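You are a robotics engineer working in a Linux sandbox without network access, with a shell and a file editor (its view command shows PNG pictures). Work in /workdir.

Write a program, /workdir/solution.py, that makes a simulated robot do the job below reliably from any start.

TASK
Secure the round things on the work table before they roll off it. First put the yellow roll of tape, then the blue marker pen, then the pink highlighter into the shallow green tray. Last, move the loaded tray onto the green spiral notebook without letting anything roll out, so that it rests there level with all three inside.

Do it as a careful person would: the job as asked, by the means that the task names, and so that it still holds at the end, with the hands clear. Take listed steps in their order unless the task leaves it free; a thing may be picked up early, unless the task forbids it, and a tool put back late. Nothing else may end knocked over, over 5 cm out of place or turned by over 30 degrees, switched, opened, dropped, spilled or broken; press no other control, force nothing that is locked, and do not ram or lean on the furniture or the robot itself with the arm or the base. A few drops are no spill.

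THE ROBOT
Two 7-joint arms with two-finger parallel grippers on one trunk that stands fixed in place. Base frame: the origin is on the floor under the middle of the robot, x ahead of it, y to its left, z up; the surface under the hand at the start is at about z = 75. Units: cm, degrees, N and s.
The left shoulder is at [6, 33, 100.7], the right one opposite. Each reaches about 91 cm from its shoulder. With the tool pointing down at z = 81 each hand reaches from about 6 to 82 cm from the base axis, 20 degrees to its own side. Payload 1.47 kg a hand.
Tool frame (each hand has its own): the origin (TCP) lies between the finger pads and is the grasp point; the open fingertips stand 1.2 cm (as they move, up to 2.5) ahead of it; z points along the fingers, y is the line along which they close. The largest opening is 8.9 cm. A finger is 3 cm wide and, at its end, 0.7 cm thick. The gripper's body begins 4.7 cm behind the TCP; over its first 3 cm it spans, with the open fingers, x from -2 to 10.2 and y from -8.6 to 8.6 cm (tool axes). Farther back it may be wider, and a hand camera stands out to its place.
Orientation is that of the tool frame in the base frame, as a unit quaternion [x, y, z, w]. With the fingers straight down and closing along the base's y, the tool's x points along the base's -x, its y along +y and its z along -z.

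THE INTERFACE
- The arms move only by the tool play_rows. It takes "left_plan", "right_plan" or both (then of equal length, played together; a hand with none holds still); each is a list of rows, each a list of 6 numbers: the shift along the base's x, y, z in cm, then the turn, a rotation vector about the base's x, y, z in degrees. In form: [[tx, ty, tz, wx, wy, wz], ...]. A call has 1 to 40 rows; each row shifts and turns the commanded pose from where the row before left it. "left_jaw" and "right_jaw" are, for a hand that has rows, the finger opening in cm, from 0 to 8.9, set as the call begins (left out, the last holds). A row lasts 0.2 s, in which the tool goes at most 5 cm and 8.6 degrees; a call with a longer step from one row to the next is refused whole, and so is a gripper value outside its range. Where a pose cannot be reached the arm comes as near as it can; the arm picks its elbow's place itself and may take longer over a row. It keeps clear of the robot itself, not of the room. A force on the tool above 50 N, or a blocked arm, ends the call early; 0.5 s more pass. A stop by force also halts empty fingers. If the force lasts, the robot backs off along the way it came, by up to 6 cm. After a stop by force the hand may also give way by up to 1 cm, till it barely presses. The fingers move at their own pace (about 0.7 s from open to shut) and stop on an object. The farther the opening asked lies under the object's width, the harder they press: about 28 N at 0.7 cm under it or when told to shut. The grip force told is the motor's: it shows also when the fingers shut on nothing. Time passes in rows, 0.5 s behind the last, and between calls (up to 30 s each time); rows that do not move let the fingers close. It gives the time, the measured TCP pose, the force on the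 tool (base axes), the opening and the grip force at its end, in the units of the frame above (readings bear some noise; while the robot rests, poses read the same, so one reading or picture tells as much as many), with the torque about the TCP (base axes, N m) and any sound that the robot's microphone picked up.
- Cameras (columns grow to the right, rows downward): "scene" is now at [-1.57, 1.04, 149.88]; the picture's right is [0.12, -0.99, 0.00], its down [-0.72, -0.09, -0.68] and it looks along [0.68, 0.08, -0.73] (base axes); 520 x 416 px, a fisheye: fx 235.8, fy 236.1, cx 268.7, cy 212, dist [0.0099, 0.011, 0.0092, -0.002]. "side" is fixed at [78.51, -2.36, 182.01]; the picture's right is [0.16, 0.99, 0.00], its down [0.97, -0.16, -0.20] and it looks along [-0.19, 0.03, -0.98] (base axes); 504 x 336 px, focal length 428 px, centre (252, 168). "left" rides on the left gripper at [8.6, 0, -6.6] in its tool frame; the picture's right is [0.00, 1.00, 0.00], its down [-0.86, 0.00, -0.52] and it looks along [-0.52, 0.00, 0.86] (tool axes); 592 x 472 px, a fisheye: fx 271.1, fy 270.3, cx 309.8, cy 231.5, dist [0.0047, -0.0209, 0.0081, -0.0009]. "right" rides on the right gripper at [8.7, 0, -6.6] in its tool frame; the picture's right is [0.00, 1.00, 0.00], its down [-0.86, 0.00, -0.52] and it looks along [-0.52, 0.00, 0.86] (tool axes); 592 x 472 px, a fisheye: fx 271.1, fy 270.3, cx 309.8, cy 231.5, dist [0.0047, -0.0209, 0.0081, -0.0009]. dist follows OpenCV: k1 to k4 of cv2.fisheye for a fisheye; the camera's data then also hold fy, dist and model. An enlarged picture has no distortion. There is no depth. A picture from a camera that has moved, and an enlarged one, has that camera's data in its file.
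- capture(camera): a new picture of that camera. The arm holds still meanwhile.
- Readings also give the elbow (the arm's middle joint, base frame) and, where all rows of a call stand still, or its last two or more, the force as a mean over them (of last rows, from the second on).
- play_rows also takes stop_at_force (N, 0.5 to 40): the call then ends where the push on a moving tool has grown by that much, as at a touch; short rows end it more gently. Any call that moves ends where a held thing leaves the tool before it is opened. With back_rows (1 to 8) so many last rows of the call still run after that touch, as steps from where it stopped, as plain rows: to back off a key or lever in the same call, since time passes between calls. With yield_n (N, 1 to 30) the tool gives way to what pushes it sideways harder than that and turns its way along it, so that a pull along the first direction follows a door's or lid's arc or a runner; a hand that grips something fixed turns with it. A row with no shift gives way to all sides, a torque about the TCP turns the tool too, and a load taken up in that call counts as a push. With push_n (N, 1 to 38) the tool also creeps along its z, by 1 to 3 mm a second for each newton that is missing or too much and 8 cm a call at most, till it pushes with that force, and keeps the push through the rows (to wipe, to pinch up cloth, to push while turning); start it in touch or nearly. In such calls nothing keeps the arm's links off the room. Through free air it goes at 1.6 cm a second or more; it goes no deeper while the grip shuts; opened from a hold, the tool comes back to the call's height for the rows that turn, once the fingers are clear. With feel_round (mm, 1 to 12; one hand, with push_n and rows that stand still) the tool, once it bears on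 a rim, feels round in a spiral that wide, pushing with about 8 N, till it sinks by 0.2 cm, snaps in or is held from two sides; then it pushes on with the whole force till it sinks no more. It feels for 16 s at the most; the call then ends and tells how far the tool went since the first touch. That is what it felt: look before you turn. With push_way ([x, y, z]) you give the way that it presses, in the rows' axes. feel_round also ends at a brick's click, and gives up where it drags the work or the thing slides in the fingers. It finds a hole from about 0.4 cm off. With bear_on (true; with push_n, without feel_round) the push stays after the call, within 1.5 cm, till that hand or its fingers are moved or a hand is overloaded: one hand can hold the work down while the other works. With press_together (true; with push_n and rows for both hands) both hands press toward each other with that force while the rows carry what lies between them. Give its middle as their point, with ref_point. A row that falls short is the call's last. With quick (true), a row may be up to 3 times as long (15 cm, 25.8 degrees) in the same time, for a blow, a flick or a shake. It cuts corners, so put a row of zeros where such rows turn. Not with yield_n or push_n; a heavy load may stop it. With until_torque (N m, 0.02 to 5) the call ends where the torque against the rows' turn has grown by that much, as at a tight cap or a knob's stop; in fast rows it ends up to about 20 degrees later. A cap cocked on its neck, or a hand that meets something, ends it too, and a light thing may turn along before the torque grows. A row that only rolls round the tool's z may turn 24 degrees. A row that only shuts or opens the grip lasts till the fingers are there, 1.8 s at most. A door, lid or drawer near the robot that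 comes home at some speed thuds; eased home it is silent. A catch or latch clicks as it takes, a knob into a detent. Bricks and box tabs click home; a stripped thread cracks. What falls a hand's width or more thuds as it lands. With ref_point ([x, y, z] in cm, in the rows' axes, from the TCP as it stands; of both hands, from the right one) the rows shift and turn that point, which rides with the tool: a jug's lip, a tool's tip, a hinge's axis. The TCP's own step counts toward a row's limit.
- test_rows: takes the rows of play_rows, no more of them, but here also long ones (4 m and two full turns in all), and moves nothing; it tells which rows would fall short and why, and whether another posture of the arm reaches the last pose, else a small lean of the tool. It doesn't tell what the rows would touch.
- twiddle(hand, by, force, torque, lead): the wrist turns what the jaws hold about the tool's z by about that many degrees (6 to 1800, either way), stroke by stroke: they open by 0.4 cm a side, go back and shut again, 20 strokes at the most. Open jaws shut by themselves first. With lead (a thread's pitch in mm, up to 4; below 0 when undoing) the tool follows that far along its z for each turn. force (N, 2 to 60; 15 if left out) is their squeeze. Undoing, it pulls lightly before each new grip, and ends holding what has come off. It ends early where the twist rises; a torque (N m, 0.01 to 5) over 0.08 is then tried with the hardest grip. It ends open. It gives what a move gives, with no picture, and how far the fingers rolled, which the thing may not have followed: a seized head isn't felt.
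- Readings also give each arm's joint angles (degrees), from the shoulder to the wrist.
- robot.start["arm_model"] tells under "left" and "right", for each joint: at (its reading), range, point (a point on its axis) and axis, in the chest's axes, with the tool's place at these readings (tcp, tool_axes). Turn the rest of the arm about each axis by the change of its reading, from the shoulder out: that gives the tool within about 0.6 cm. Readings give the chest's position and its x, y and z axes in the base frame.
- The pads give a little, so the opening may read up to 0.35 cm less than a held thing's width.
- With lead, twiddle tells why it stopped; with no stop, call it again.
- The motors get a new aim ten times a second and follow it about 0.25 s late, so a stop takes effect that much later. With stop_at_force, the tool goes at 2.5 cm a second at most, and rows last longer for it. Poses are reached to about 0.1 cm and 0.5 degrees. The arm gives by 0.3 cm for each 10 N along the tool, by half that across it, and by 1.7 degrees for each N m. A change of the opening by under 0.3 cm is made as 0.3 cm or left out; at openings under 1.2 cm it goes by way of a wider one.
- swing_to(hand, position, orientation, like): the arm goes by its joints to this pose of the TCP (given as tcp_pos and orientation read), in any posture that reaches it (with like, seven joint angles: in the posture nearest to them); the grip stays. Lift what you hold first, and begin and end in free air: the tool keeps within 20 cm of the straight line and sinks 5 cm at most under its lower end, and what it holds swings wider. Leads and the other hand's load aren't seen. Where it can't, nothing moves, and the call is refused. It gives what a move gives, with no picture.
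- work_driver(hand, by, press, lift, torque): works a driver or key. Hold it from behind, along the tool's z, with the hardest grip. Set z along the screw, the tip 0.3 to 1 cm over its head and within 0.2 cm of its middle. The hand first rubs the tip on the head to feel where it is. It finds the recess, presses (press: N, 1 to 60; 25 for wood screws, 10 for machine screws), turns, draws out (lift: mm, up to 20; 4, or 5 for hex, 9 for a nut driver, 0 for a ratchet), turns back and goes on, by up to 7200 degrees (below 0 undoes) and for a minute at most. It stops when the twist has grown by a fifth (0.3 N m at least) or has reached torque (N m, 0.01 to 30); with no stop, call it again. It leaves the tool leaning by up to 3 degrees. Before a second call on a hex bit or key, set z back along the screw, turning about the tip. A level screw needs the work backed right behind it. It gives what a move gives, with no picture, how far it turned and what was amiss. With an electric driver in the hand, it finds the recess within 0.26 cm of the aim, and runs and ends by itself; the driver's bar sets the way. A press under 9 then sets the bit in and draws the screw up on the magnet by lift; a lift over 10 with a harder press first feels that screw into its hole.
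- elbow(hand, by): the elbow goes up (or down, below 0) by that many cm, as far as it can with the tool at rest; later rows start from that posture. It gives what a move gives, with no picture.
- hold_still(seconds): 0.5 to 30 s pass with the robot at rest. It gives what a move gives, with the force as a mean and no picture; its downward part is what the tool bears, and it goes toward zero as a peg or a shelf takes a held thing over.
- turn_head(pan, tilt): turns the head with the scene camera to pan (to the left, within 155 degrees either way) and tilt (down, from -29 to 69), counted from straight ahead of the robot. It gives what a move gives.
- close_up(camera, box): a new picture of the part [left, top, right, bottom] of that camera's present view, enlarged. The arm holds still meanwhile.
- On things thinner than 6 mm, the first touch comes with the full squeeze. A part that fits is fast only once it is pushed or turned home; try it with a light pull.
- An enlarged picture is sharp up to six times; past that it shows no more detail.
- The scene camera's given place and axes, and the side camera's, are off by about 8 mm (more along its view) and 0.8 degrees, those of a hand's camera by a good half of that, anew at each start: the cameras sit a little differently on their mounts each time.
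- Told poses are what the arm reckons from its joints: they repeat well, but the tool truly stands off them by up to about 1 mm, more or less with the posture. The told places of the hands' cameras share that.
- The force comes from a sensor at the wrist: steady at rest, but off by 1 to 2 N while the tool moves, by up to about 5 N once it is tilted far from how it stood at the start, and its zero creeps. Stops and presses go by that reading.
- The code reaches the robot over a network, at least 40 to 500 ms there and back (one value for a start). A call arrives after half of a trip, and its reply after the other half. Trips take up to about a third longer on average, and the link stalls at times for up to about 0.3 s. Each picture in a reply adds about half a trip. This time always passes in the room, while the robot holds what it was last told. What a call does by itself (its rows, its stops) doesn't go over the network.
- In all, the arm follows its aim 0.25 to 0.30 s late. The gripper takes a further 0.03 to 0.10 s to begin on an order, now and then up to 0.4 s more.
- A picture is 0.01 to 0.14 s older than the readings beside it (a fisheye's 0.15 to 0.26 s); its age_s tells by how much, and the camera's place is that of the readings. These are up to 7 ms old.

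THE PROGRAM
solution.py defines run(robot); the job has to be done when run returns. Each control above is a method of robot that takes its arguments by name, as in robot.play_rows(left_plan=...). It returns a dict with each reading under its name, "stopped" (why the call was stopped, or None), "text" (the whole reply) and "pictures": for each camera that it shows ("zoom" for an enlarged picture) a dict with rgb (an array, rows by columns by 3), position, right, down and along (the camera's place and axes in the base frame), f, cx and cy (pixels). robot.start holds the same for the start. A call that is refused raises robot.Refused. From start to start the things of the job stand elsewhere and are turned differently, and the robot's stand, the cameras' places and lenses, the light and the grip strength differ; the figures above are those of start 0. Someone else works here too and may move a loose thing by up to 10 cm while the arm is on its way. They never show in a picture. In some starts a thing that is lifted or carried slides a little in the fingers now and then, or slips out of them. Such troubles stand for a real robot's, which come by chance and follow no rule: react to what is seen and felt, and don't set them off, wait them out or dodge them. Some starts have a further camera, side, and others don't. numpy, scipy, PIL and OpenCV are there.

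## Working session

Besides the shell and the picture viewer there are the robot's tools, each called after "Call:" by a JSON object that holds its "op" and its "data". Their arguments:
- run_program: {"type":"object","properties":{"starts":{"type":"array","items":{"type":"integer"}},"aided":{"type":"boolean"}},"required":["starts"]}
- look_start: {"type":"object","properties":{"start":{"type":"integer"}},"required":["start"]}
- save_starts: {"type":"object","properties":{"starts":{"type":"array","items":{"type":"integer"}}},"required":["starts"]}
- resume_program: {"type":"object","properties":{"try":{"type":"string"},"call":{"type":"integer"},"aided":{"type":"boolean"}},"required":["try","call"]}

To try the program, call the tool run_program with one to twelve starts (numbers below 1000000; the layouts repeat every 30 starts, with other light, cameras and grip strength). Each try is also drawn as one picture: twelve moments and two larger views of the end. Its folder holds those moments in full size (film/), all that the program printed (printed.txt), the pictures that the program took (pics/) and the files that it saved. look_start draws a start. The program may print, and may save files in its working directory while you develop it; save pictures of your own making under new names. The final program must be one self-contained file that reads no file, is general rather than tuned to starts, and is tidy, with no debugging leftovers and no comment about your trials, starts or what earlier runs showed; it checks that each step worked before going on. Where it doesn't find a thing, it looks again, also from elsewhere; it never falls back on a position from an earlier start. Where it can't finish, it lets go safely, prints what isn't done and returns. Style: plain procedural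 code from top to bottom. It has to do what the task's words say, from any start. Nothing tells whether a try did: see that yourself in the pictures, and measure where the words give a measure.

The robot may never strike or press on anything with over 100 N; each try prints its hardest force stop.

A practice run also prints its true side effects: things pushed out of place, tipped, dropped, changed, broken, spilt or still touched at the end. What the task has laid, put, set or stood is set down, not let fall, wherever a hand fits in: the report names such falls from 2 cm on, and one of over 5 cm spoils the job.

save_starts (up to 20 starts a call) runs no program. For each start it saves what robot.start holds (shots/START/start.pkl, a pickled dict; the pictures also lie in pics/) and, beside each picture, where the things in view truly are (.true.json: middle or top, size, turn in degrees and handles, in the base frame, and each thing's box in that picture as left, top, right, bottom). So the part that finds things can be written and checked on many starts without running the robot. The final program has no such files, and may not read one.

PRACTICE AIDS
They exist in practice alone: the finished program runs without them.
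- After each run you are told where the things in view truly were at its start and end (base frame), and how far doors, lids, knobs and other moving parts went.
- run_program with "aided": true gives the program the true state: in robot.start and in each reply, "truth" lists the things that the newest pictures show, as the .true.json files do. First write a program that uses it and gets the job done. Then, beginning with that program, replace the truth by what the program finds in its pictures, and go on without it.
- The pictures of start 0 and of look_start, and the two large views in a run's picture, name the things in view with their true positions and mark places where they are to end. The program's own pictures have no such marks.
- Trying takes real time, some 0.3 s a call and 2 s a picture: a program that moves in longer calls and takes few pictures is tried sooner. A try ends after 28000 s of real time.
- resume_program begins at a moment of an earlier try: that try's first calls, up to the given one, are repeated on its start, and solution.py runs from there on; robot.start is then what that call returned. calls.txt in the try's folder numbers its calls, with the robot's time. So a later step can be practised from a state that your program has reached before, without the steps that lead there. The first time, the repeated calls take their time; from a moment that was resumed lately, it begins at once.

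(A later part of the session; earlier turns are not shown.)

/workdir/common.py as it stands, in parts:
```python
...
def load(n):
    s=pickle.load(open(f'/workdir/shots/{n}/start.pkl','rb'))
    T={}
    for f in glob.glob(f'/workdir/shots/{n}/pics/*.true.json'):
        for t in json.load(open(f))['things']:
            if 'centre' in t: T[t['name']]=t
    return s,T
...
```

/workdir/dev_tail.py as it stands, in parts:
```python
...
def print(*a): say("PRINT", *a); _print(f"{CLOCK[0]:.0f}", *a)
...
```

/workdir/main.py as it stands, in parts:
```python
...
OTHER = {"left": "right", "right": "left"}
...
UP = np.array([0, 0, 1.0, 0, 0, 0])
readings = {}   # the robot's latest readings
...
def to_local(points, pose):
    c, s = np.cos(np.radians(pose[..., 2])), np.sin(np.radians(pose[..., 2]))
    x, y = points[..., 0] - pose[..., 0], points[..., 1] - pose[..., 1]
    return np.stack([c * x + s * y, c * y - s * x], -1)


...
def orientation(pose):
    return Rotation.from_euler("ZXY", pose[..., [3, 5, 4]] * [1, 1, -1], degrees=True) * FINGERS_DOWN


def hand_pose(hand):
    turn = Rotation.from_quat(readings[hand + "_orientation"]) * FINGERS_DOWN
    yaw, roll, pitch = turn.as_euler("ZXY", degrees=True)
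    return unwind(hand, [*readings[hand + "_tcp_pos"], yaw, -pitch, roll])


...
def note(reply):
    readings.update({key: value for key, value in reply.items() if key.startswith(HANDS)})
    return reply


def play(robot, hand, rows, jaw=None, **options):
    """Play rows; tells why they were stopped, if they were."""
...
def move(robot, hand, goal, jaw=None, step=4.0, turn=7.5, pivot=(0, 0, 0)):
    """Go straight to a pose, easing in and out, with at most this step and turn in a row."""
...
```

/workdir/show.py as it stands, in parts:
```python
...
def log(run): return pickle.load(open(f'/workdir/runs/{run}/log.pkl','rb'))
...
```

```bash
cd /workdir && tail -n 12 runs/029_start76/detail.txt; ls runs/029_start76 runs/029_start76/film; cat show.py; cat dev_tail.py; cat clothchk.py
```

```text
372   locate tray True [46.44  7.55 61.61] err [-0.26 -0.05 -0.39]
379   lower right -0.11 [40.48 10.8  77.88 61.69  0.2  -0.12] 1.76
393 view 35 move_tray  left
393   locate notebook True [ 65.03 -24.39 171.25] err [0.33 0.21 0.25]
397   lower right 0.52 [ 65.84 -17.94  80.06  -8.6    0.03  -0.34] 0.41
407 view 36 look_over tray right
407   locate tray True [ 65.05 -24.57  -8.86] err [0.15 0.13 0.14]
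407   locate tape True [ 71.65 -24.25 -68.68] err [0.05 0.15 0.  ]
407   locate marker True [ 66.98 -30.08  -8.27] err [ 0.08  0.12 -0.27]
407   locate highlighter True [ 64.37 -21.98 131.47] err [-0.33  0.52 -0.53]
407   locate notebook False [ 64.83 -24.69 171.45] err 
411 PRINT Done: the tray rests on the notebook with the tape, the marker and the highlighter in it.
runs/029_start76:
calls.txt
detail.txt
film
film.png
log.pkl
pics
printed.txt
solution.py
trace.pkl

runs/029_start76/film:
00_0s.png
01_33s.png
02_51s.png
03_74s.png
04_91s.png
05_121s.png
06_146s.png
07_188s.png
08_227s.png
09_290s.png
10_339s.png
11_411s.png
import sys, pickle, cv2, numpy as np, main as m
PAL=np.array([(128,128,128),(0,0,0),(255,220,0),(255,80,180),(0,60,255),(255,255,255),(150,255,200),(0,150,0),(120,200,255),(150,100,50)],np.uint8)
def restore(e):
    m.readings.clear(); m.readings.update(e['readings']); m.cameras.clear(); m.cameras.update(e['cameras'])
    m.world.clear(); m.world.update(e['world']); m.held.clear(); m.held.update(e['held'])
    pic=dict(e['pic'],rgb=cv2.imdecode(e['pic']['rgb'],1))
    return m.make_view(e['hand'],pic)
def log(run): return pickle.load(open(f'/workdir/runs/{run}/log.pkl','rb'))
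def panel(e,i):
    v=restore(e); rgb=v['rgb'].copy()
    for name,p in m.world.items():
        pts=m.project(v,m.with_last(m.to_base(m.outline(name),p),m.level(name,p)+m.SLICES[name][0][0]))
        for q in pts: cv2.circle(rgb,(int(q[0]),int(q[1])),1,(255,0,0),-1)
    cv2.putText(rgb,f"{i} {e['tag']} {e['hand']}",(5,20),0,0.6,(255,255,0),2)
    return np.hstack([rgb,PAL[v['labels']]])
if __name__=='__main__':
    L=log(sys.argv[1]); ims=[panel(L[int(i)],i) for i in sys.argv[2:]]
    im=np.vstack(ims)
    cv2.imwrite('/workdir/v/show.png',im[...,::-1])

# ================= development harness
import pickle, sys, time, traceback
np.set_printoptions(precision=2, suppress=True, linewidth=200)
NAMES = {"insulating tape": "tape", "marker pen": "marker", "highlighter": "highlighter", "small tray": "tray", "notebook": "notebook", "screen cloth": "cloth"}
TRUE, LOG, DETAIL, CLOCK, WORST = {}, [], [], [0.0], {}
def say(*a): DETAIL.append(f"{CLOCK[0]:.0f} " + " ".join(str(x) for x in a))
_note, _make_view, _locate, _run, _lower, _reach, _print = note, make_view, locate, run, lower, reachable, print
def print(*a): say("PRINT", *a); _print(f"{CLOCK[0]:.0f}", *a)
def note(r):
    CLOCK[0] = r.get("time_s", CLOCK[0])
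    for t in r.get("truth") or []:
        if t["name"] in NAMES and "centre" in t: TRUE[NAMES[t["name"]]] = t
    if r.get("stopped") and "as was asked" not in r["stopped"]: say("STOPPED", r["stopped"][:100])
    return _note(r)
def make_view(hand, picture):
    v = _make_view(hand, picture); f = sys._getframe(2)
    tag = f.f_code.co_name + " " + str(f.f_locals.get("name", ""))
    if f.f_code.co_name == "<listcomp>": tag = "survey"
    LOG.append(dict(tag=tag, hand=hand, t=CLOCK[0], pic=dict(picture, rgb=cv2.imencode(".png", picture["rgb"])[1]), readings=dict(readings), cameras=dict(cameras), world=dict(world), held=dict(held), truth=dict(TRUE)))
    say("view", len(LOG) - 1, tag, hand)
    return v
def locate(name, views, centre, reach):
    ok = _locate(name, views, centre, reach); t = TRUE.get(name); e = ""
    if ok and t and name != "cloth":
        e = world[name] - [*t["centre"][:2], t.get("yaw", 0) + 90 * (name == "notebook")]; e[2] = 0 if name == "tape" else wrap(e[2], 180)
        kind = "far" if len(views) > 1 or views[0]["position"][2] > 115 else "near"
        WORST[kind] = max(WORST.get(kind, (0,)), (round(float(np.hypot(*e[:2])), 2), name, len(LOG) - 1))
    say("  locate", name, ok, world.get(name), "err", e)
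    return ok
_support = support
def support(name, view, pose, slack):
    r = _support(name, view, pose, slack)
    if sys._getframe(1).f_code.co_name != "locate": say("  support", name, pose, np.array(r))
    return r
def lower(robot, hand, z):
    e = _lower(robot, hand, z); say("  lower", hand, round(e, 2), hand_pose(hand), readings[hand + "_gripper_width"]); return e
def reachable(robot, hand, poses):
    ok = _reach(robot, hand, poses)
    if not ok: say("  unreachable", hand, poses[1], poses[-1])
    return ok
for _n in ("put_item", "make_room", "pass_item", "free_tray", "move_tray", "take", "survey", "swing"):
    def _w(f, n):
        def g(robot, *a): say(n.upper(), *a); return f(robot, *a)
        return g
    globals()[_n] = _w(globals()[_n], _n)
def run(robot):
    try:
        _run(robot)
    finally:
        _print(WORST, {h: c["error"] for h, c in cameras.items()})
        pickle.dump(LOG, open("log.pkl", "wb")); open("detail.txt", "w").write("\n".join(DETAIL) + "\n")
_note2, TRACE = note, []
def note(r):
    out = _note2(r)
    lamp = [t for t in r.get("truth") or [] if "lamp" in t["name"]]
    TRACE.append(dict(t=CLOCK[0], poses={h: hand_pose(h) for h in HANDS}, joints={h: readings.get(h + "_joint angles") for h in HANDS}, lamp=lamp, force={h: readings[h + "_force"] for h in HANDS}))
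    return out
_run3 = run
def run(robot):
    try:
        _run3(robot)
    finally:
        pickle.dump(TRACE, open("trace.pkl", "wb"))
import sys,glob,pickle,numpy as np
np.set_printoptions(precision=1, suppress=True, linewidth=200)
for run in sorted(glob.glob("runs/"+sys.argv[1])):
    L=pickle.load(open(run+'/log.pkl','rb'))
    C=[e['truth']['cloth'] for e in L if 'cloth' in e['truth']]
    if not C: continue
    a,b=np.array(C[0]['own_corners']),np.array(C[-1]['own_corners'])
    ang=lambda c: np.degrees(np.arctan2(*((c[0]-c[1])+(c[3]-c[2]))[1::-1]))
    d=open(run+'/detail.txt').read()
    print(run,'cloth moved',np.array(C[-1]['centre'])-C[0]['centre'],'turn',round(ang(b)-ang(a),1),'open',C[-1]['lies_open'],'unreach',d.count('unreachable'),[l[l.index('TAKE')+5:][:34] for l in d.split('\n') if 'TAKE' in l and 'tray' in l])
```

```bash
cd /workdir && python3 show.py 029_start76 29 31 33 && cp v/show.png v/s76a.png; cat runs/029_start76/calls.txt | sed -n '/^1[5-9][0-9]\|^2[0-9][0-9]/p' | cut -c1-220 | tail -n 70; python3 - <<'E'
import pickle,numpy as np
np.set_printoptions(precision=1,suppress=True,linewidth=200)
T=pickle.load(open('runs/029_start76/trace.pkl','rb'))
for e in T:
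    if 295<e['t']<400: print(round(e['t'],1), e['poses']['left'], np.array(e['force']['left']), e['poses']['right'], np.array(e['force']['right']))
L=pickle.load(open('runs/029_start76/log.pkl','rb'))
for i,e in enumerate(L):
    if 'cloth' in e['truth'] and i>19: print(i,round(e['t']),e['truth']['cloth'].get('centre'),e['truth']['cloth'].get('own_corners'))
E
```

```text
150 321.2 s play_rows
151 323.4 s play_rows
152 329.4 s play_rows
153 330.6 s hold_still
154 332.2 s play_rows
155 333.6 s play_rows
156 337.1 s play_rows
157 338.9 s play_rows
158 340.9 s play_rows
159 342.7 s play_rows
160 345.9 s play_rows
161 347.4 s play_rows
162 349.2 s play_rows
163 351.1 s play_rows
164 354.7 s play_rows
165 357.9 s play_rows
166 358.1 s capture
167 362.3 s play_rows
168 364.9 s play_rows
169 365.1 s capture
170 368.4 s play_rows
171 368.6 s capture
172 369.7 s test_rows
173 371.7 s play_rows
174 371.9 s capture
175 373.9 s play_rows
176 378.8 s play_rows
177 380.2 s play_rows
178 382.2 s play_rows
179 384.4 s play_rows
180 390.9 s play_rows
181 393.3 s play_rows
182 393.5 s capture
183 396.8 s play_rows
184 398.5 s play_rows
185 400.4 s play_rows
186 402.3 s play_rows
187 404.9 s play_rows
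188 406.6 s play_rows
189 406.9 s capture
190 410.7 s play_rows
300.0 [ 48.   46.  108.    0.    0.6   0.1] [0.3 0.  0. ] [76.2 -2.3 81.8 54.4 30.1  0. ] [ 0.7 -0.1  0. ]
305.1 [ 48.   46.  108.    0.    0.6   0.1] [0.2 0.1 0.1] [76.2 -2.2 77.9 54.3 30.  -0. ] [ 0.4 -0.1  1.4]
307.1 [ 48.   46.  108.1   0.    0.6   0.1] [0.3 0.1 0. ] [76.5 -2.2 77.9 54.2 31.  -0.4] [-2.1 -0.8 15.5]
311.1 [57.8  2.3 82.  62.3 -0.2 -0. ] [0.4 0.1 0.4] [76.5 -2.2 77.9 54.2 31.  -0.4] [-1.9 -0.6 16. ]
311.1 [57.8  2.3 82.  62.3 -0.2 -0. ] [0.4 0.1 0.4] [76.5 -2.2 77.9 54.2 31.  -0.4] [-1.9 -0.6 16. ]
313.2 [57.7  2.2 81.4 62.3 -0.1  0.1] [0.3 0.3 0. ] [76.5 -2.2 77.9 54.2 31.  -0.4] [-1.4 -0.3 15.1]
318.1 [57.7  2.1 78.  62.3 -0.1  0.1] [0.1 0.4 1. ] [76.5 -2.2 77.9 54.2 31.  -0.4] [-1.5  0.  15. ]
319.4 [57.6  2.2 78.2 62.3 -0.1  0.1] [0.  0.1 0.4] [76.5 -2.2 77.9 54.2 31.  -0.4] [-1.4 -0.3 15.1]
321.2 [57.7  2.2 78.1 62.3 -0.2 -0. ] [0.6 0.  0.2] [76.5 -2.2 77.9 54.2 31.  -0.4] [-1.5 -0.3 14.8]
323.4 [57.6  2.1 81.4 61.2 -0.5  0.5] [ 1.9 -2.2 -3.8] [76.5 -2.1 77.9 54.3 31.  -0.3] [-1.2  0.7 15. ]
329.4 [40.9 11.1 81.2 63.3  0.6 -0.4] [ 0.3  0.4 -1.6] [76.1 -1.6 77.8 54.7 31.   0.2] [-4.1  4.5 14.8]
330.6 [40.9 11.1 81.2 63.3  0.6 -0.4] [ 0.2  0.  -2. ] [76.1 -1.6 77.8 54.7 31.   0.2] [-4.3  4.2 14.8]
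332.2 [40.9 11.  81.2 63.3  0.6 -0.4] [ 0.3  0.2 -1.6] [76.1 -2.3 81.6 54.1 30.1 -0.3] [ 0.5 -0.1 -0.1]
333.6 [40.8 11.  81.3 62.5  0.1 -0.2] [ 0.3  0.1 -1.4] [76.1 -2.3 81.6 54.1 30.1 -0.3] [ 0.6 -0.4  0.1]
337.1 [40.8 11.  78.8 62.5  0.7 -0.3] [ 0.1  0.1 -0.5] [76.1 -2.3 81.7 54.1 30.1 -0.3] [ 0.5 -0.1  0. ]
338.9 [40.9 11.  78.8 62.  -0.   0. ] [0.2 0.2 0.2] [76.1 -2.3 81.7 54.1 30.1 -0.3] [ 0.5 -0.1  0.2]
340.9 [40.8 10.9 84.1 62.   0.  -0.2] [0.1 0.1 0.2] [76.1 -2.3 81.7 54.1 30.1 -0.3] [ 0.5 -0.1  0.1]
342.7 [40.8 11.1 92.9 62.1 -0.   0. ] [-0.1  0.  -0.1] [76.1 -2.3 81.6 54.1 30.1 -0.3] [ 0.6 -0.3 -0.2]
345.9 [ 48.1  46.  108.1   0.   -0.    0.1] [ 0.5 -0.2  0.1] [76.1 -2.3 81.7 54.1 30.1 -0.3] [ 0.3 -0.1  0.1]
347.4 [ 48.1  46.  108.1   0.   -0.    0.2] [ 0.2 -0.2  0. ] [76.1 -2.2 84.  54.1 30.1 -0.3] [ 0.2  0.  -0.4]
349.2 [ 48.1  46.  108.1   0.   -0.    0.2] [ 0.2  0.  -0.2] [70.5 -6.5 85.5 54.2 30.2 -0.2] [ 0.4  0.  -0.5]
351.1 [ 48.1  46.  108.1   0.   -0.    0.2] [ 0.4  0.3 -0.4] [70.6 -6.5 93.1 54.1 30.1 -0.3] [ 0.2  0.1 -0.2]
354.7 [ 48.1  46.  108.1  -0.   -0.    0.2] [0.  0.6 0.2] [ 48.  -46.1 108.   -0.1  -0.1  -0.1] [ 0.4  0.3 -0.3]
357.9 [ 41.8  10.8  94.  -31.6   9.9  -0.3] [0.3 0.2 0.5] [ 48.  -46.  108.    0.   -0.2  -0.2] [ 0.2 -0.3  0.1]
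357.9 [ 41.8  10.8  94.  -31.6   9.9  -0.3] [0.3 0.2 0.5] [ 48.  -46.  108.    0.   -0.2  -0.2] [ 0.2 -0.3  0.1]
362.3 [ 48.   46.1 108.   -0.2   0.3   0.2] [0.5 0.2 0.5] [ 48.  -46.  108.    0.   -0.2  -0.2] [ 0.6 -0.2  0.2]
364.9 [ 48.   46.1 107.9  -0.2   0.3   0.3] [0.6 0.  0.1] [ 59.2 -25.5  94.    7.7  10.    0.2] [ 0.4 -0.4  0.2]
364.9 [ 48.   46.1 107.9  -0.2   0.3   0.3] [0.6 0.  0.1] [ 59.2 -25.5  94.    7.7  10.    0.2] [ 0.4 -0.4  0.2]
368.4 [ 48.   46.1 107.9  -0.2   0.3   0.3] [ 0.2 -0.1 -0.1] [42.5  3.5 94.  45.1 10.  -0.4] [ 0.   0.  -0.3]
368.4 [ 48.   46.1 107.9  -0.2   0.3   0.3] [ 0.2 -0.1 -0.1] [42.5  3.5 94.  45.1 10.  -0.4] [ 0.   0.  -0.3]
371.7 [ 48.   46.1 107.9  -0.2   0.3   0.3] [0.6 0.4 0.2] [40.6 10.9 82.  62.6 -0.   0.4] [ 0.9 -0.3  0.5]
371.7 [ 48.   46.1 107.9  -0.2   0.3   0.3] [0.6 0.4 0.2] [40.6 10.9 82.  62.6 -0.   0.4] [ 0.9 -0.3  0.5]
373.9 [ 48.   46.1 107.9  -0.2   0.3   0.2] [0.4 0.2 0.2] [40.5 10.7 81.5 61.8  0.2 -0.1] [ 0.6 -0.1  0.3]
378.8 [ 48.   46.1 107.9  -0.2   0.3   0.2] [ 0.5  0.1 -0.1] [40.5 10.8 77.9 61.7  0.2 -0.1] [0.1 0.  0.3]
380.2 [ 48.   46.1 107.9  -0.2   0.3   0.3] [0.5 0.2 0. ] [40.5 10.8 78.1 61.8  0.2 -0.1] [ 0.3 -0.2 -0.2]
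382.2 [ 48.   46.1 107.9  -0.2   0.3   0.3] [0.4 0.1 0.1] [40.5 10.8 78.1 61.8  0.3 -0.2] [ 0.3 -0.5  0.1]
384.4 [ 48.   46.1 107.9  -0.2   0.3   0.2] [0.4 0.1 0.2] [40.5 10.8 81.4 61.7  0.2  0.1] [ 0.3 -0.3 -1.8]
390.9 [ 48.   46.1 107.9  -0.2   0.3   0.2] [0.4 0.2 0. ] [ 65.8 -18.   81.7  -8.6  -0.2  -0.1] [ 0.8  0.2 -1.6]
393.3 [ 55.9  25.2 112.1   0.2  19.6 -30.1] [0.6 0.7 0.8] [ 65.8 -18.   81.7  -8.6  -0.2  -0.1] [ 0.2  0.4 -2. ]
393.3 [ 55.9  25.2 112.1   0.2  19.6 -30.1] [0.6 0.7 0.8] [ 65.8 -18.   81.7  -8.6  -0.2  -0.1] [ 0.2  0.4 -2. ]
396.8 [ 56.   25.3 112.    0.2  19.6 -30.1] [0.3 0.5 0.9] [ 65.8 -17.9  80.1  -8.6   0.   -0.3] [-0.1 -0.2  0.2]
398.5 [ 56.   25.3 112.    0.2  19.6 -30.1] [0.5 0.6 0.9] [ 65.8 -18.1  80.   -8.6   0.   -0.3] [0.1 0.4 0.1]
20 203 [71.9, 1.5, 75.2] [[77.5, 10.5, 75.1], [63.7, 7.2, 75.0], [66.6, -7.0, 75.0], [80.4, -3.1, 75.1]]
21 203 [71.9, 1.5, 75.2] [[77.5, 10.5, 75.1], [63.7, 7.2, 75.0], [66.6, -7.0, 75.0], [80.4, -3.1, 75.1]]
22 214 [71.9, 1.5, 75.2] [[77.5, 10.5, 75.1], [63.7, 7.2, 75.0], [66.6, -7.0, 75.0], [80.4, -3.1, 75.1]]
23 233 [72.0, 1.6, 75.2] [[77.5, 10.6, 75.1], [63.7, 7.2, 75.0], [66.8, -6.9, 75.0], [80.7, -2.8, 75.1]]
24 264 [72.0, 1.4, 75.2] [[77.4, 10.3, 75.1], [63.8, 6.9, 75.0], [67.1, -7.0, 75.0], [80.6, -2.8, 75.1]]
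25 264 [72.0, 1.4, 75.2] [[77.4, 10.3, 75.1], [63.8, 6.9, 75.0], [67.1, -7.0, 75.0], [80.6, -2.8, 75.1]]
26 275 [72.0, 1.4, 75.2] [[77.4, 10.3, 75.1], [63.8, 6.9, 75.0], [67.1, -7.0, 75.0], [80.6, -2.8, 75.1]]
27 281 [72.0, 1.4, 75.2] [[77.4, 10.3, 75.1], [63.8, 6.9, 75.0], [67.1, -7.0, 75.0], [80.6, -2.8, 75.1]]
28 281 [72.0, 1.4, 75.2] [[77.4, 10.3, 75.1], [63.8, 6.9, 75.0], [67.1, -7.0, 75.0], [80.6, -2.8, 75.1]]
29 293 [72.0, 1.4, 75.2] [[77.4, 10.3, 75.1], [63.8, 6.9, 75.0], [67.1, -7.0, 75.0], [80.6, -2.8, 75.1]]
30 311 [72.1, 1.5, 75.2] [[77.4, 10.3, 75.1], [63.8, 6.9, 75.0], [67.2, -7.0, 75.0], [81.0, -2.5, 75.1]]
31 358 [59.1, 8.0, 76.0] [[67.2, 11.3, 75.1], [54.5, 10.0, 75.0], [53.6, 4.3, 75.3], [56.7, 3.3, 75.1]]
32 365 [59.1, 8.0, 76.0] [[67.2, 11.3, 75.1], [54.5, 10.0, 75.0], [53.6, 4.3, 75.3], [56.7, 3.3, 75.1]]
33 368 [59.1, 8.0, 76.0] [[67.2, 11.3, 75.1], [54.5, 10.0, 75.0], [53.6, 4.3, 75.3], [56.7, 3.3, 75.1]]
34 372 [59.1, 8.0, 76.0] [[67.2, 11.3, 75.1], [54.5, 10.0, 75.0], [53.6, 4.3, 75.3], [56.7, 3.3, 75.1]]
35 393 [69.7, -25.3, 76.9] [[79.2, -23.8, 75.1], [70.0, -31.3, 77.9], [61.7, -27.0, 77.3], [66.8, -17.8, 76.6]]
36 407 [69.8, -25.3, 76.3] [[79.8, -23.5, 75.1], [70.1, -31.3, 76.4], [61.4, -27.5, 76.4], [67.1, -17.4, 76.4]]
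```

View /workdir/v/s76a.png

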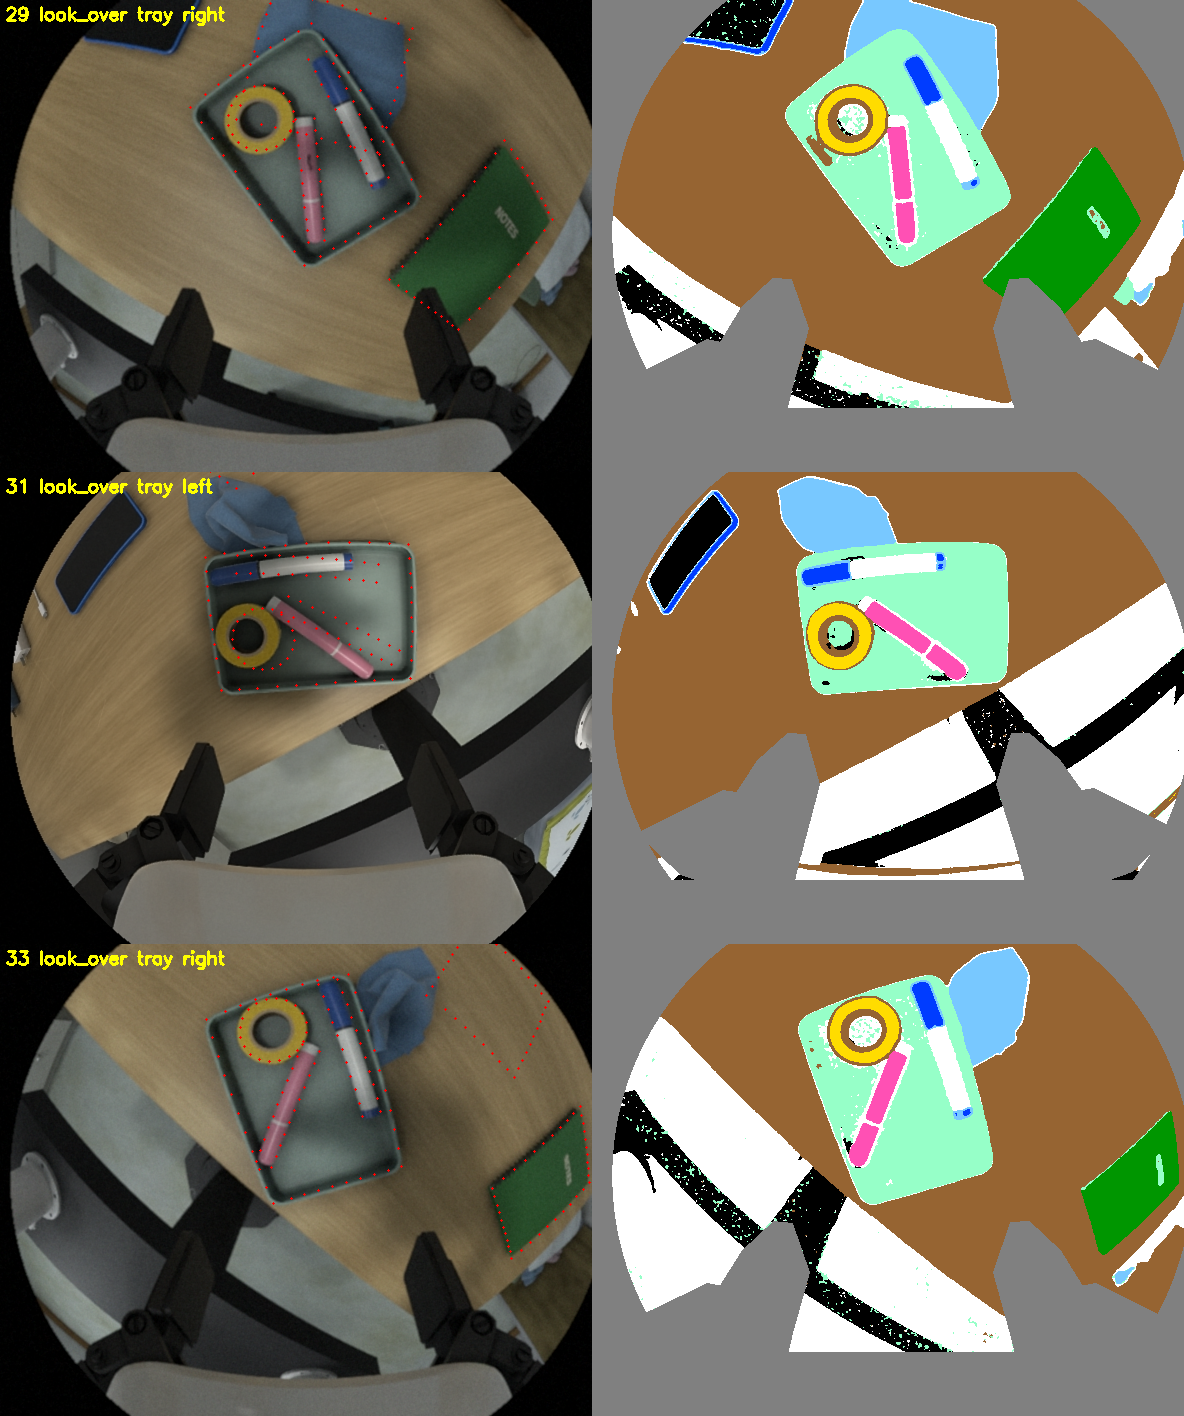

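```bash
cd /workdir && cat > pinchk.py <<'E'
import sys,glob,pickle,re,numpy as np
import main as m
np.set_printoptions(precision=1, suppress=True, linewidth=220)
for run in sorted(sum([glob.glob("runs/"+a) for a in sys.argv[1:]],[])):
    try:
        L=pickle.load(open(run+'/log.pkl','rb')); T=pickle.load(open(run+'/trace.pkl','rb'))
    except Exception as e: continue
    C=[(e['t'],e['truth']['cloth']) for e in L if 'cloth' in e['truth']]
    if not C: continue
    ang=lambda c: np.degrees(np.arctan2(*((c[0]-c[1])+(c[3]-c[2]))[1::-1]))
    a,b=np.array(C[0][1]['own_corners']),np.array(C[-1][1]['own_corners'])
    print(run,'moved',np.array(C[-1][1]['centre'])-C[0][1]['centre'],'turn',round(ang(b)-ang(a),1))
    for h in m.HANDS:
        P=[e for e in T if e['force'][h][2]>10]
        if not P: continue
        p=P[0]['poses'][h]; tip=p[:3]+m.orientation(p).apply([0,0,2.47])
        cl=np.array([*C[0][1]['centre'][:2],ang(a)])
        o=m.OTHER[h]
        print('   pin',h,p,'local',m.to_local(tip[:2],cl),'last pin force',np.array(P[-1]['force'][h]),'shift',P[-1]['poses'][h][:2]-p[:2],'draw',P[-1]['poses'][o][:2]-P[1]['poses'][o][:2] if len(P)>1 else '', 'lift f',[np.array(e['force'][o]) for e in P[-3:]])
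E
python3 pinchk.py '02*'
```

```text
runs/020_start122 moved [0.2 0.  0. ] turn -1.5
   pin right [78.6 -2.4 78.  53.7 40.9 -0.4] local [ 2.1 -3. ] last pin force [-1.1  1.8 15.1] shift [0.  0.1] draw [-1.3  3.9] lift f [array([-0.4,  0.8, -3.4]), array([-0.2, -0.1, -2. ]), array([ 0. , -0.1, -2. ])]
runs/020_start136 moved [-0.1 -0.1  0.2] turn 5.8
   pin right [76.4 -1.6 78.  24.1 21.   0. ] local [ 4.6 -3.9] last pin force [-1.4  1.2 15.5] shift [-0.1  0.2] draw [-14.2  -4.9] lift f [array([ 2. , -2.2, -4.2]), array([ 1. ,  0.2, -1.5]), array([ 1. ,  0. , -1.5])]
runs/021_start15 moved [0.1 0.  0. ] turn 0.4
runs/021_start16 moved [-1.3 -0.4  0. ] turn 19.9
   pin right [75.4 -0.9 78.  24.5 21.2 -0. ] local [ 3.9 -2.9] last pin force [-2.5  0.4 15.1] shift [-0.1  0.2] draw [-13.8  -4. ] lift f [array([ 0.5, -0.8, -4.1]), array([-0.1, -0.2, -2. ]), array([-0.1,  0.1, -2.3])]
runs/021_start17 moved [1.  0.5 0. ] turn -1.7
   pin right [73.7 -3.7 77.9 53.9 20.7 -0. ] local [2.6 0.1] last pin force [-2.  -0.6 16.1] shift [0.1 1.4] draw [ -7.8 -15.6] lift f [array([ 1.2, -1.4, -1.7]), array([ 0.9, -1.5, -1.7]), array([ 1. , -1.4, -1.5])]
runs/021_start18 moved [0.1 0.2 0. ] turn -1.3
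   pin right [73.2 -7.2 77.9 51.3 20.5 -0.5] local [ 1.3 -3.2] last pin force [-1.5 -0.5 15.8] shift [1.8 0.4] draw [1.2 3. ] lift f [array([ 0.3,  0.3, -1.1]), array([ 0.3,  0.1, -0.9]), array([ 0.1,  0.4, -1. ])]
runs/021_start21 moved [ 1.4 -0.2  0.1] turn 4.7
   pin right [ 79.6 -11.   77.9  16.6  21.   -0. ] local [ 3.1 -2.9] last pin force [-1.7  1.  15.1] shift [-0.1  2.8] draw [-8.9 -8.6] lift f [array([0.9, 1.1, 2.4]), array([0.7, 1.2, 2.3]), array([0.6, 0.9, 2. ])]
runs/021_start23 moved [ 0.8 -1.7  0. ] turn 17.3
   pin right [ 75.6 -12.   77.8  16.7  10.8  -0.2] local [ 3.3 -4.1] last pin force [-1.7  0.6 15.2] shift [-3.2 -0.8] draw [2.  1.9] lift f [array([ 0.4, -0.8, -1.6]), array([ 0.1, -0.5, -1.7]), array([ 0.4, -0.8, -1.8])]
runs/021_start8 moved [2.8 1.9 0. ] turn -21.8
   pin right [ 79.8  -5.5  77.8 -10.   31.    0.1] local [ 3.7 -3. ] last pin force [-1.5 -0.6 15.7] shift [2.2 0.5] draw [-10.9 -10.4] lift f [array([ 0.6, -0.7, -0.6]), array([ 0.4, -0.8, -0.6]), array([ 0.5, -0.9, -0.5])]
runs/021_start9 moved [0.4 0.  0. ] turn -0.5
   pin right [85.5 -6.4 78.  49.1 41.4 -0.2] local [ 4.3 -2.7] last pin force [-2.1 -1.4 15.4] shift [-2.7  7.1] draw [-0.3  0.5] lift f [array([ 0.3,  0.2, -1.7]), array([ 0. ,  0.3, -0.2]), array([ 0.1,  0.6, -0.4])]
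runs/025_start16 moved [-0.4  0.   0.1] turn -2.5
   pin left [ 75.8   9.   77.9 -49.6  30.8   0.4] local [6.7 5.2] last pin force [-1.2 -2.4 15.7] shift [ 0.  -0.1] draw [-17.2  -5.5] lift f [array([ 0.5,  1.8, -3.2]), array([-0.2,  0.3, -1.4]), array([ 0.1,  0.1, -1.6])]
runs/025_start17 moved [ 0.  -0.1  0. ] turn -0.2
   pin left [ 72.3  -1.9  77.8 -57.6  20.3   0.5] local [1.4 0.9] last pin force [-1.4  0.6 15.5] shift [ 0. -0.] draw [-8.4 -2.6] lift f [array([ 0.2,  0.2, -1.5]), array([ 0. ,  0.4, -1.4]), array([-0.1,  0.3, -1.4])]
runs/025_start21 moved [0.3 0.  0. ] turn 20.8
   pin left [ 78.2  -6.2  78.  -28.2  31.    0. ] local [3.1 1.2] last pin force [-0.2  1.2 15.8] shift [ 0. -0.] draw [-9.  -4.6] lift f [array([-0.2,  0.1, -1.9]), array([-0.5,  0. , -1.4]), array([-0.2,  0. , -1.1])]
runs/025_start23 moved [ 0.2 -0.1  0.2] turn 2.0
   pin right [ 75.7 -10.4  78.  -12.2  20.6   0.2] local [ 4.2 -3.1] last pin force [-1.5  0.9 15.7] shift [0.  0.2] draw [-15.3   5.1] lift f [array([-0.2,  0.1, -1.6]), array([-0.1,  0.1, -1.5]), array([-0.1,  0.1, -1.6])]
runs/025_start8 moved [-0.5 -0.4  0.1] turn 9.3
   pin right [ 78.9 -10.3  77.8  48.1  40.9  -0.3] local [ 1.7 -6. ] last pin force [-1.5  2.6 15.5] shift [-0.1  0.3] draw [-8.1 16.2] lift f [array([-0.2,  0. , -1. ]), array([ 0. , -0.3, -0.9]), array([ 0. , -0.3, -1.1])]
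runs/025_start9 moved [0.  0.1 0. ] turn -0.3
   pin left [ 82.5   2.   78.  -52.3  41.1   0.4] local [2.9 3.8] last pin force [-1.4  0.6 15.2] shift [ 0. -0.] draw [-13.4  -4.3] lift f [array([ 0.4,  0.1, -1.7]), array([ 0.1, -0.3, -1.9]), array([ 0.1, -0.1, -1.8])]
runs/026_start21 moved [0.5 0.9 0.4] turn 8.8
   pin left [ 78.5  -7.   77.6 -28.8  31.   -0.3] local [3.4 0.1] last pin force [ 0.9 -3.4 14.1] shift [ 0.1 -0.3] draw [-9.9 -1.6] lift f [array([-0.1, -0.1, -1.8]), array([ 0.3,  0.2, -1.4]), array([ 0.2,  0. , -1.3])]
runs/027_start8 moved [0.5 1.4 0.3] turn -15.8
   pin right [81.9 -9.2 77.4 48.  40.9  0.3] local [ 5.1 -6. ] last pin force [-0.7  1.8 15. ] shift [0.1 0. ] draw [-8.1 16. ] lift f [array([-0.7,  0.6, -1.3]), array([ 0.1,  0.1, -0.9]), array([ 0.1,  0.1, -0.8])]
runs/028_start14 moved [-0.2  0.1  0. ] turn 1.8
   pin right [82.2  0.6 77.6 23.6 41.1 -0.1] local [ 2.3 -0.7] last pin force [-1.2  1.2 15.3] shift [0.  0.1] draw [-13.8   2.2] lift f [array([-1.4,  0.7, -4.8]), array([-0.2, -0.1, -1.8]), array([-0.1,  0. , -1.8])]
runs/029_start60 moved [-0.8 -1.6  0.1] turn 23.0
   pin left [ 78.2  -2.8  78.  -26.3  31.    0.1] local [4.1 4.5] last pin force [-1.1  1.2 15.2] shift [ 0.1 -0. ] draw [-3.6 -1.7] lift f [array([-1. ,  0.3, -0.4]), array([-1.2,  0.3, -0.4]), array([-1.2,  0.1, -0.4])]
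   pin right [ 80.9 -11.2  77.9  16.2  20.9  -0.1] local [ 4.2 -3.5] last pin force [-3.   0.  15.5] shift [-0.1  0.1] draw [-15.5  -2.8] lift f [array([11.9,  0.8, -4. ]), array([ 0.4,  0.5, -1.1]), array([ 0.1,  0.1, -1. ])]
runs/029_start65 moved [0. 0. 0.] turn 0.6
   pin left [ 80.6  -2.2  78.  -55.7  41.    0.1] local [1.3 5.1] last pin force [-2.1 -0.1 15.4] shift [0. 0.] draw [-10.5 -14.5] lift f [array([-0.3,  0. , -1.8]), array([-0.5, -0.1, -1.5]), array([-0.6,  0. , -1.7])]
runs/029_start72 moved [-0.3 -0.3  0.1] turn 7.6
   pin right [84.8 -6.1 78.  18.9 41.4 -0. ] local [ 4. -3.] last pin force [-0.4  0.  15.6] shift [0.1 0.1] draw [-10.8   5.5] lift f [array([ 0.1, -0.1, -1.6]), array([ 0. ,  0. , -1.4]), array([ 0.1, -0.1, -1.5])]
runs/029_start74 moved [-0.7 -0.7  0.1] turn 8.3
   pin right [86.5 -3.  77.9 20.5 41.5  0. ] local [ 5.1 -5.2] last pin force [-2.5  0.7 14.7] shift [-0.1  0.1] draw [-13.3   6.7] lift f [array([-0.1,  0. , -2.2]), array([-0.2,  0.4, -1.5]), array([-0.1,  0.1, -1.3])]
runs/029_start76 moved [ -1.9 -26.5   1.2] turn 33.2
   pin right [76.4 -2.3 77.9 53.9 30.9 -0.2] local [ 4.6 -3.9] last pin force [-4.3  4.2 14.8] shift [-0.3  0.7] draw [-17.1   9. ] lift f [array([ 1.9, -2.2, -3.8]), array([ 0.3,  0.4, -1.6]), array([ 0.2,  0. , -2. ])]
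runs/029_start78 moved [-0.2 -0.1  0.1] turn 5.3
   pin right [75.4 -4.9 77.9 22.1 20.9  0. ] local [ 4.1 -2. ] last pin force [-3.3  0.9 15.7] shift [-0.   0.1] draw [-11.9   2. ] lift f [array([ 0.4, -0.1, -1.5]), array([ 0.3, -0.2, -1.7]), array([ 0.3, -0.2, -1.7])]
runs/029_start79 moved [ 0.  -0.1  0. ] turn 0.2
   pin left [ 77.4   1.5  77.8 -54.1  40.7   0. ] local [2.7 3.3] last pin force [-2.1  0.5 15.9] shift [ 0. -0.] draw [-12.5  -4. ] lift f [array([-0.1,  0.3, -1.9]), array([-0.2,  0.2, -1.4]), array([-0.3,  0.1, -1.5])]
runs/029_start84 moved [ 0.9 -0.2  0. ] turn 5.7
   pin left [ 79.4  -1.3  77.9 -56.   40.6   0.4] local [5.2 4.9] last pin force [-0.2 -1.4 15.5] shift [-0.  -0.2] draw [-13.8  -9.9] lift f [array([ 0. ,  0.2, -1.7]), array([ 0.3,  0.3, -1.7]), array([ 0.6,  0.2, -1.6])]
```

```bash
cd /workdir && cat cloth_tail.py; ls runs | tr '\n' ' '; python3 - <<'E'
import json
print([t for t in json.load(open('/workdir/shots/16/pics/000_scene.true.json'))] if False else '')
import glob
f=glob.glob('/workdir/shots/16/**/*scene*.true.json',recursive=True)[0]
d=json.load(open(f))
for t in (d if isinstance(d,list) else d.get('things',d)):
    print(t)
E
```

```text
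PIN_OPENING = 6.0
def move_tray(robot):
    survey(robot); raise SystemExit
_run4 = run
def run(robot):
    try: _run4(robot)
    except SystemExit: pass
003_start0 004_start0 004_start5 005_start0 005_start19 005_start24 005_start5 005_start8 005_start9 006_start0 006_start24 006_start5 006_start8 007_start0 007_start5 007_start8 008_start0 008_start8 009_start0 009_start16 009_start2 009_start22 009_start23 009_start28 010_start2 011_start2 011_start22 011_start28 012_start16 012_start2 012_start22 012_start23 013_start0 013_start3 014_start0 014_start24 014_start5 014_start9 015_start12 015_start14 015_start19 015_start21 015_start29 015_start35 016_start10 016_start13 016_start33 016_start4 017_start10 017_start13 017_start15 017_start7 018_start13 018_start15 018_start20 018_start26 019_start121 019_start122 019_start126 019_start128 019_start131 019_start136 019_start137 019_start138 019_start142 019_start143 020_start122 020_start136 021_start15 021_start16 021_start17 021_start18 021_start21 021_start23 021_start8 021_start9 022_start21 023_start9 024_start16 025_start16 025_start17 025_start21 025_start23 025_start8 025_start9 026_start21 027_start8 028_start14 029_start60 029_start65 029_start72 029_start74 029_start76 029_start78 029_start79 029_start84 
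{'name': 'insulating tape', 'centre': [38.8, 10.6, 75.9], 'size': [6.2, 6.2, 1.9], 'yaw': 20.0, 'tilt': 0, 'foot_top_z': [75.0, 76.9], 'box': [189, 177, 208, 195]}
{'name': 'small tray', 'top': [63.7, -1.5, 75.5], 'size': [18.0, 12.0], 'yaw': -117.0}
{'name': 'marker pen', 'centre': [53.2, 36.0, 75.9], 'size': [13.5, 2.0, 1.8], 'yaw': 50.0, 'tilt': 0, 'foot_top_z': [75.0, 76.8], 'box': [121, 166, 147, 184]}
{'name': 'highlighter', 'centre': [46.2, -13.9, 75.8], 'size': [12.2, 1.7, 1.7], 'yaw': 101.0, 'tilt': 0, 'foot_top_z': [75.0, 76.7], 'box': [243, 144, 275, 159]}
{'name': 'small tray', 'centre': [63.7, -1.5, 76.3], 'size': [20.0, 14.0, 2.5], 'yaw': -117.0, 'tilt': 0, 'foot_top_z': [75.0, 77.7], 'box': [189, 109, 244, 145]}
{'name': 'notebook', 'centre': [64.7, -24.6, 75.6], 'size': [15.5, 21.0, 1.3], 'yaw': -99.0, 'tilt': 0, 'foot_top_z': [75.0, 76.3], 'box': [249, 94, 294, 134]}
{'name': 'blue phone', 'centre': [70.0, 25.0, 75.4], 'size': [7.6, 0.9, 16.2], 'yaw': 4.0, 'tilt': 90, 'foot_top_z': [75.0, 75.9], 'box': [138, 123, 176, 149]}
{'name': 'screen cloth', 'centre': [71.7, 1.2, 75.1], 'corners': [[66.5, -7.4, 75.0], [80.4, -3.4, 75.1], [77.1, 10.7, 75.1], [63.6, 6.8, 75.0]], 'top_z': 75.6, 'own_corners': [[77.1, 10.7, 75.1], [63.6, 6.8, 75.0], [66.5, -7.4, 75.0], [80.4, -3.4, 75.1]], 'lies_open': 1.0, 'box': [185, 101, 228, 126]}
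{'name': 'gadget drawer', 'centre': [53.7, -0.5, 62.3], 'handles': [[35.8, -0.5, 64.5]], 'moves': 'slides', 'axis': [-1.0, 0.0, 0.0], 'now': 0.0, 'shut_open': [0.0, 32.8], 'box': [151, 169, 317, 224]}
```

```bash
cd /workdir && cat > pull_tail.py <<'E'

PUSH = 16
def run(robot):
    np.set_printoptions(precision=1, suppress=True, linewidth=200)
    note(robot.start)
    if PUSH != 16:
        play(robot, "right", np.zeros((6, 6)), push_n=PUSH, push_way=[0, 0, -1], bear_on=True)
    def show(tag, r):
        c = [t for t in r.get("truth") or [] if "cloth" in t["name"]]
        print(tag, hand_pose("left")[:3], np.array(readings["left_force"]), hand_pose("right")[:3], np.array(readings["right_force"]), readings["left_gripper_width"], r["stopped"], c and c[0]["own_corners"])
    for i in range(4):
        r = note(robot.play_rows(left_plan=[[0, 0, 0.82, 0, 0, 0]])); show("up", r)
    for i in range(14):
        r = note(robot.play_rows(left_plan=[[-0.7, 0.37, 0, 0, 0, 0]])); show("draw", r)
    r = note(robot.capture(camera="scene")); show("end", r)
E
cat main.py pull_tail.py > solution.py
```

```text
(no output)
```

Call:
{"op": "resume_program", "data": {"try": "029_start76", "call": 150, "aided": true}}

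```text
start 76: the program ran to its end; ended at 342 s after 19 calls; force stops 0; side effects: tray is still touched; screen cloth is still touched; picture: runs/030_start76/film.png
truly, at the start (base frame, cm): insulating tape middle [38.8, 10.6, 75.9], turned 20.0 degrees; small tray top [63.7, -1.5, 75.5], turned -117.0 degrees; marker pen middle [53.2, 36.0, 75.9], turned 50.0 degrees; highlighter middle [46.2, -13.9, 75.8], turned 101.0 degrees; small tray middle [63.7, -1.5, 76.3], turned -117.0 degrees; notebook middle [64.7, -24.6, 75.6], turned -99.0 degrees; screen cloth middle [71.7, 1.2, 75.1], its own corners [[77.1, 10.7, 75.1], [63.6, 6.8, 75.0], [66.5, -7.4, 75.0], [80.4, -3.4, 75.1]], 100% lying open; blue phone middle [70.0, 25.0, 75.4], turned 4.0 degrees; gadget drawer middle [53.7, -0.5, 62.3], slid to 0.0 (shut 0.0, open 32.8)
truly, at the end (base frame, cm): insulating tape middle [56.5, 9.9, 79.3], turned -51.0 degrees; small tray top [54.4, 3.6, 79.0], turned -119.0 degrees; marker pen middle [59.6, 2.3, 79.8], turned 61.0 degrees; highlighter middle [52.3, 3.8, 79.8], turned -163.0 degrees; small tray middle [54.4, 3.6, 79.8], turned -119.0 degrees; notebook middle [64.7, -24.6, 75.6], turned -99.0 degrees; screen cloth middle [71.5, 1.9, 75.9], its own corners [[74.5, 10.7, 75.1], [62.5, 5.9, 77.9], [68.7, -6.1, 75.1], [79.5, 1.6, 75.3]], 80% lying open; lamp button middle [92.1, 6.0, 77.3], slid to -0.0 (shut 0.0, open 0.2); empty cable box middle [82.8, 14.8, 76.3], turned -176.0 degrees; cordless reading lamp middle [95.0, 3.0, 87.5], turned -95.0 degrees; gadget drawer middle [53.7, -0.5, 62.3], slid to 0.0 (shut 0.0, open 32.8); wooden phone stand middle [97.5, -13.1, 80.9], turned -100.0 degrees; lamp head middle [90.5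, 3.4, 100.7], turned to -0.4 degrees (shut -20.0, open 50.0); blue phone middle [70.0, 25.0, 75.4], turned 4.0 degrees; table phone plug middle [72.5, 38.5, 75.3], turned -87.0 degrees; table charging cable middle [92.9, 34.8, 75.2]
truly, parts that move: gadget drawer slides from 0 (shut) to 328 (open) mm: 0 at the start, 0 to 0 on the way, 0 at the end; lamp head turns from -20 (shut) to 50 (open) degrees: -0.4 at the start, -0.4 to -0.4 on the way, -0.4 at the end; stationery drawer slides from 0 (shut) to 328 (open) mm: 0 at the start, 0 to 0 on the way, 0 at the end; lamp button slides from 0 (shut) to 2 (open) mm: -0 at the start, -0 to -0 on the way, -0 at the end
 -3.2 -4.5] [76.4 -2.  77.9] [-1.9  1.7 15.3] 0.48 None [[77.4, 8.5, 76.3], [64.1, 6.5, 77.9], [67.5, -6.9, 75.1], [80.3, -1.4, 75.3]]
draw [56.3  2.7 81.4] [ 3.6 -4.  -4.9] [76.4 -1.8 77.9] [-2.5  2.7 15.5] 0.52 None [[77.1, 8.2, 77.0], [64.1, 6.3, 77.9], [67.8, -7.1, 75.1], [79.9, -0.7, 75.7]]
draw [55.6  3.  81.4] [ 4.8 -4.4 -4.9] [76.3 -1.7 77.9] [-3.5  3.5 15.8] 0.52 None [[76.8, 7.4, 76.8], [64.1, 6.1, 77.9], [68.2, -7.3, 75.1], [79.4, -0.3, 76.2]]
draw [55.   3.4 81.4] [ 6.2 -4.9 -5.1] [76.2 -1.6 77.9] [-4.8  4.  15.8] 0.64 None [[76.4, 6.5, 77.0], [63.9, 5.8, 77.9], [68.7, -7.4, 75.2], [79.0, 0.4, 76.1]]
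draw [54.4  3.8 81.4] [ 7.8 -5.5 -5.8] [76.1 -1.5 77.9] [-6.   4.  16.3] 0.76 None [[76.0, 6.2, 77.4], [63.8, 5.4, 77.8], [69.3, -7.6, 75.1], [78.6, 0.8, 76.1]]
draw [53.7  4.2 81.4] [ 9.1 -6.1 -6.1] [76.  -1.4 77.8] [-7.2  4.9 16.6] 0.84 None [[75.8, 5.3, 76.6], [63.8, 4.9, 77.7], [70.2, -7.6, 75.1], [77.5, 2.5, 75.1]]
draw [53.2  4.5 81.5] [12.  -6.7 -7.1] [75.9 -1.3 77.8] [-9.3  5.1 17.6] 0.99 None [[75.1, 5.1, 77.2], [63.5, 4.4, 77.6], [70.7, -7.7, 75.1], [76.9, 3.0, 75.3]]
draw [52.4  4.9 81.5] [ 9.7 -6.  -6.2] [75.8 -1.3 77.8] [-8.9  5.7 16.4] 0.92 None [[73.7, 6.7, 77.2], [62.9, 4.7, 77.7], [70.6, -7.1, 75.1], [76.0, 3.8, 75.1]]
draw [51.9  5.2 81.6] [14.  -7.2 -7. ] [75.8 -1.3 77.8] [-10.3   5.4  16.8] 1.04 None [[72.9, 7.0, 77.9], [62.6, 4.3, 77.6], [70.8, -7.2, 75.1], [75.4, 4.0, 75.2]]
draw [51.7  5.4 81.7] [10.9 -6.  -5.9] [75.7 -1.2 77.9] [-12.7   5.2  17.2] 1.04 stopped in row 1 (right hand): the held thing left the tool; the commanded pose is now the measured one [[72.0, 7.1, 78.1], [62.6, 4.0, 77.6], [70.9, -7.3, 75.3], [75.0, 4.3, 75.2]]
draw [50.6  6.  81.5] [ 0.5  0.1 -1.5] [76.5 -2.2 77.8] [-2.3  0.2 15.5] 0.41 None [[75.7, 10.5, 75.1], [64.0, 5.6, 77.8], [69.5, -7.0, 75.1], [79.6, 1.8, 75.1]]
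draw [49.9  6.3 81.7] [ 0.3  0.2 -1.6] [76.5 -2.2 77.8] [-2.3 -0.1 15.4] 0.41 None [[75.6, 10.5, 75.1], [63.8, 5.3, 78.0], [69.6, -7.1, 75.1], [79.6, 1.8, 75.1]]
draw [49.3  6.8 81.6] [ 0.7 -0.1 -1.6] [76.5 -2.2 77.8] [-2.  -0.2 15.3] 0.41 None [[75.4, 10.6, 75.1], [63.1, 5.7, 77.9], [69.3, -6.7, 75.1], [79.5, 1.8, 75.1]]
draw [48.6  7.1 81.6] [ 0.7 -0.1 -2. ] [76.5 -2.2 77.8] [-2.6 -0.4 15.6] 0.41 None [[74.5, 10.7, 75.1], [62.4, 5.9, 77.8], [68.7, -6.1, 75.1], [79.5, 1.6, 75.3]]
end [48.6  7.1 81.6] [ 0.7 -0.1 -2. ] [76.5 -2.2 77.8] [-2.6 -0.4 15.6] 0.41 None [[74.5, 10.7, 75.1], [62.5, 5.9, 77.8], [68.7, -6.1, 75.1], [79.5, 1.6, 75.3]]
```

```bash
cd /workdir && cat > pull_tail.py <<'E'

PUSH = 28
def run(robot):
    np.set_printoptions(precision=1, suppress=True, linewidth=200)
    note(robot.start)
    if PUSH != 16:
        play(robot, "right", np.zeros((6, 6)), push_n=PUSH, push_way=[0, 0, -1], bear_on=True)
    def show(tag, r):
        c = [t for t in r.get("truth") or [] if "cloth" in t["name"]]
        print(tag, hand_pose("left")[:3], np.array(readings["left_force"]), hand_pose("right")[:3], np.array(readings["right_force"]), readings["left_gripper_width"], r["stopped"], c and c[0]["own_corners"])
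    move(robot, "left", hand_pose("left") + 3.3 * UP, step=0.8)
    r = note(robot.hold_still(seconds=0.5)); show("up", r)
    move(robot, "left", np.array([40.9, 11.1, 81.2, 62.3, 0, 0]), step=0.8)
    r = note(robot.capture(camera="scene")); show("end", r)
E
cat main.py pull_tail.py > solution.py
```

```text
(no output)
```

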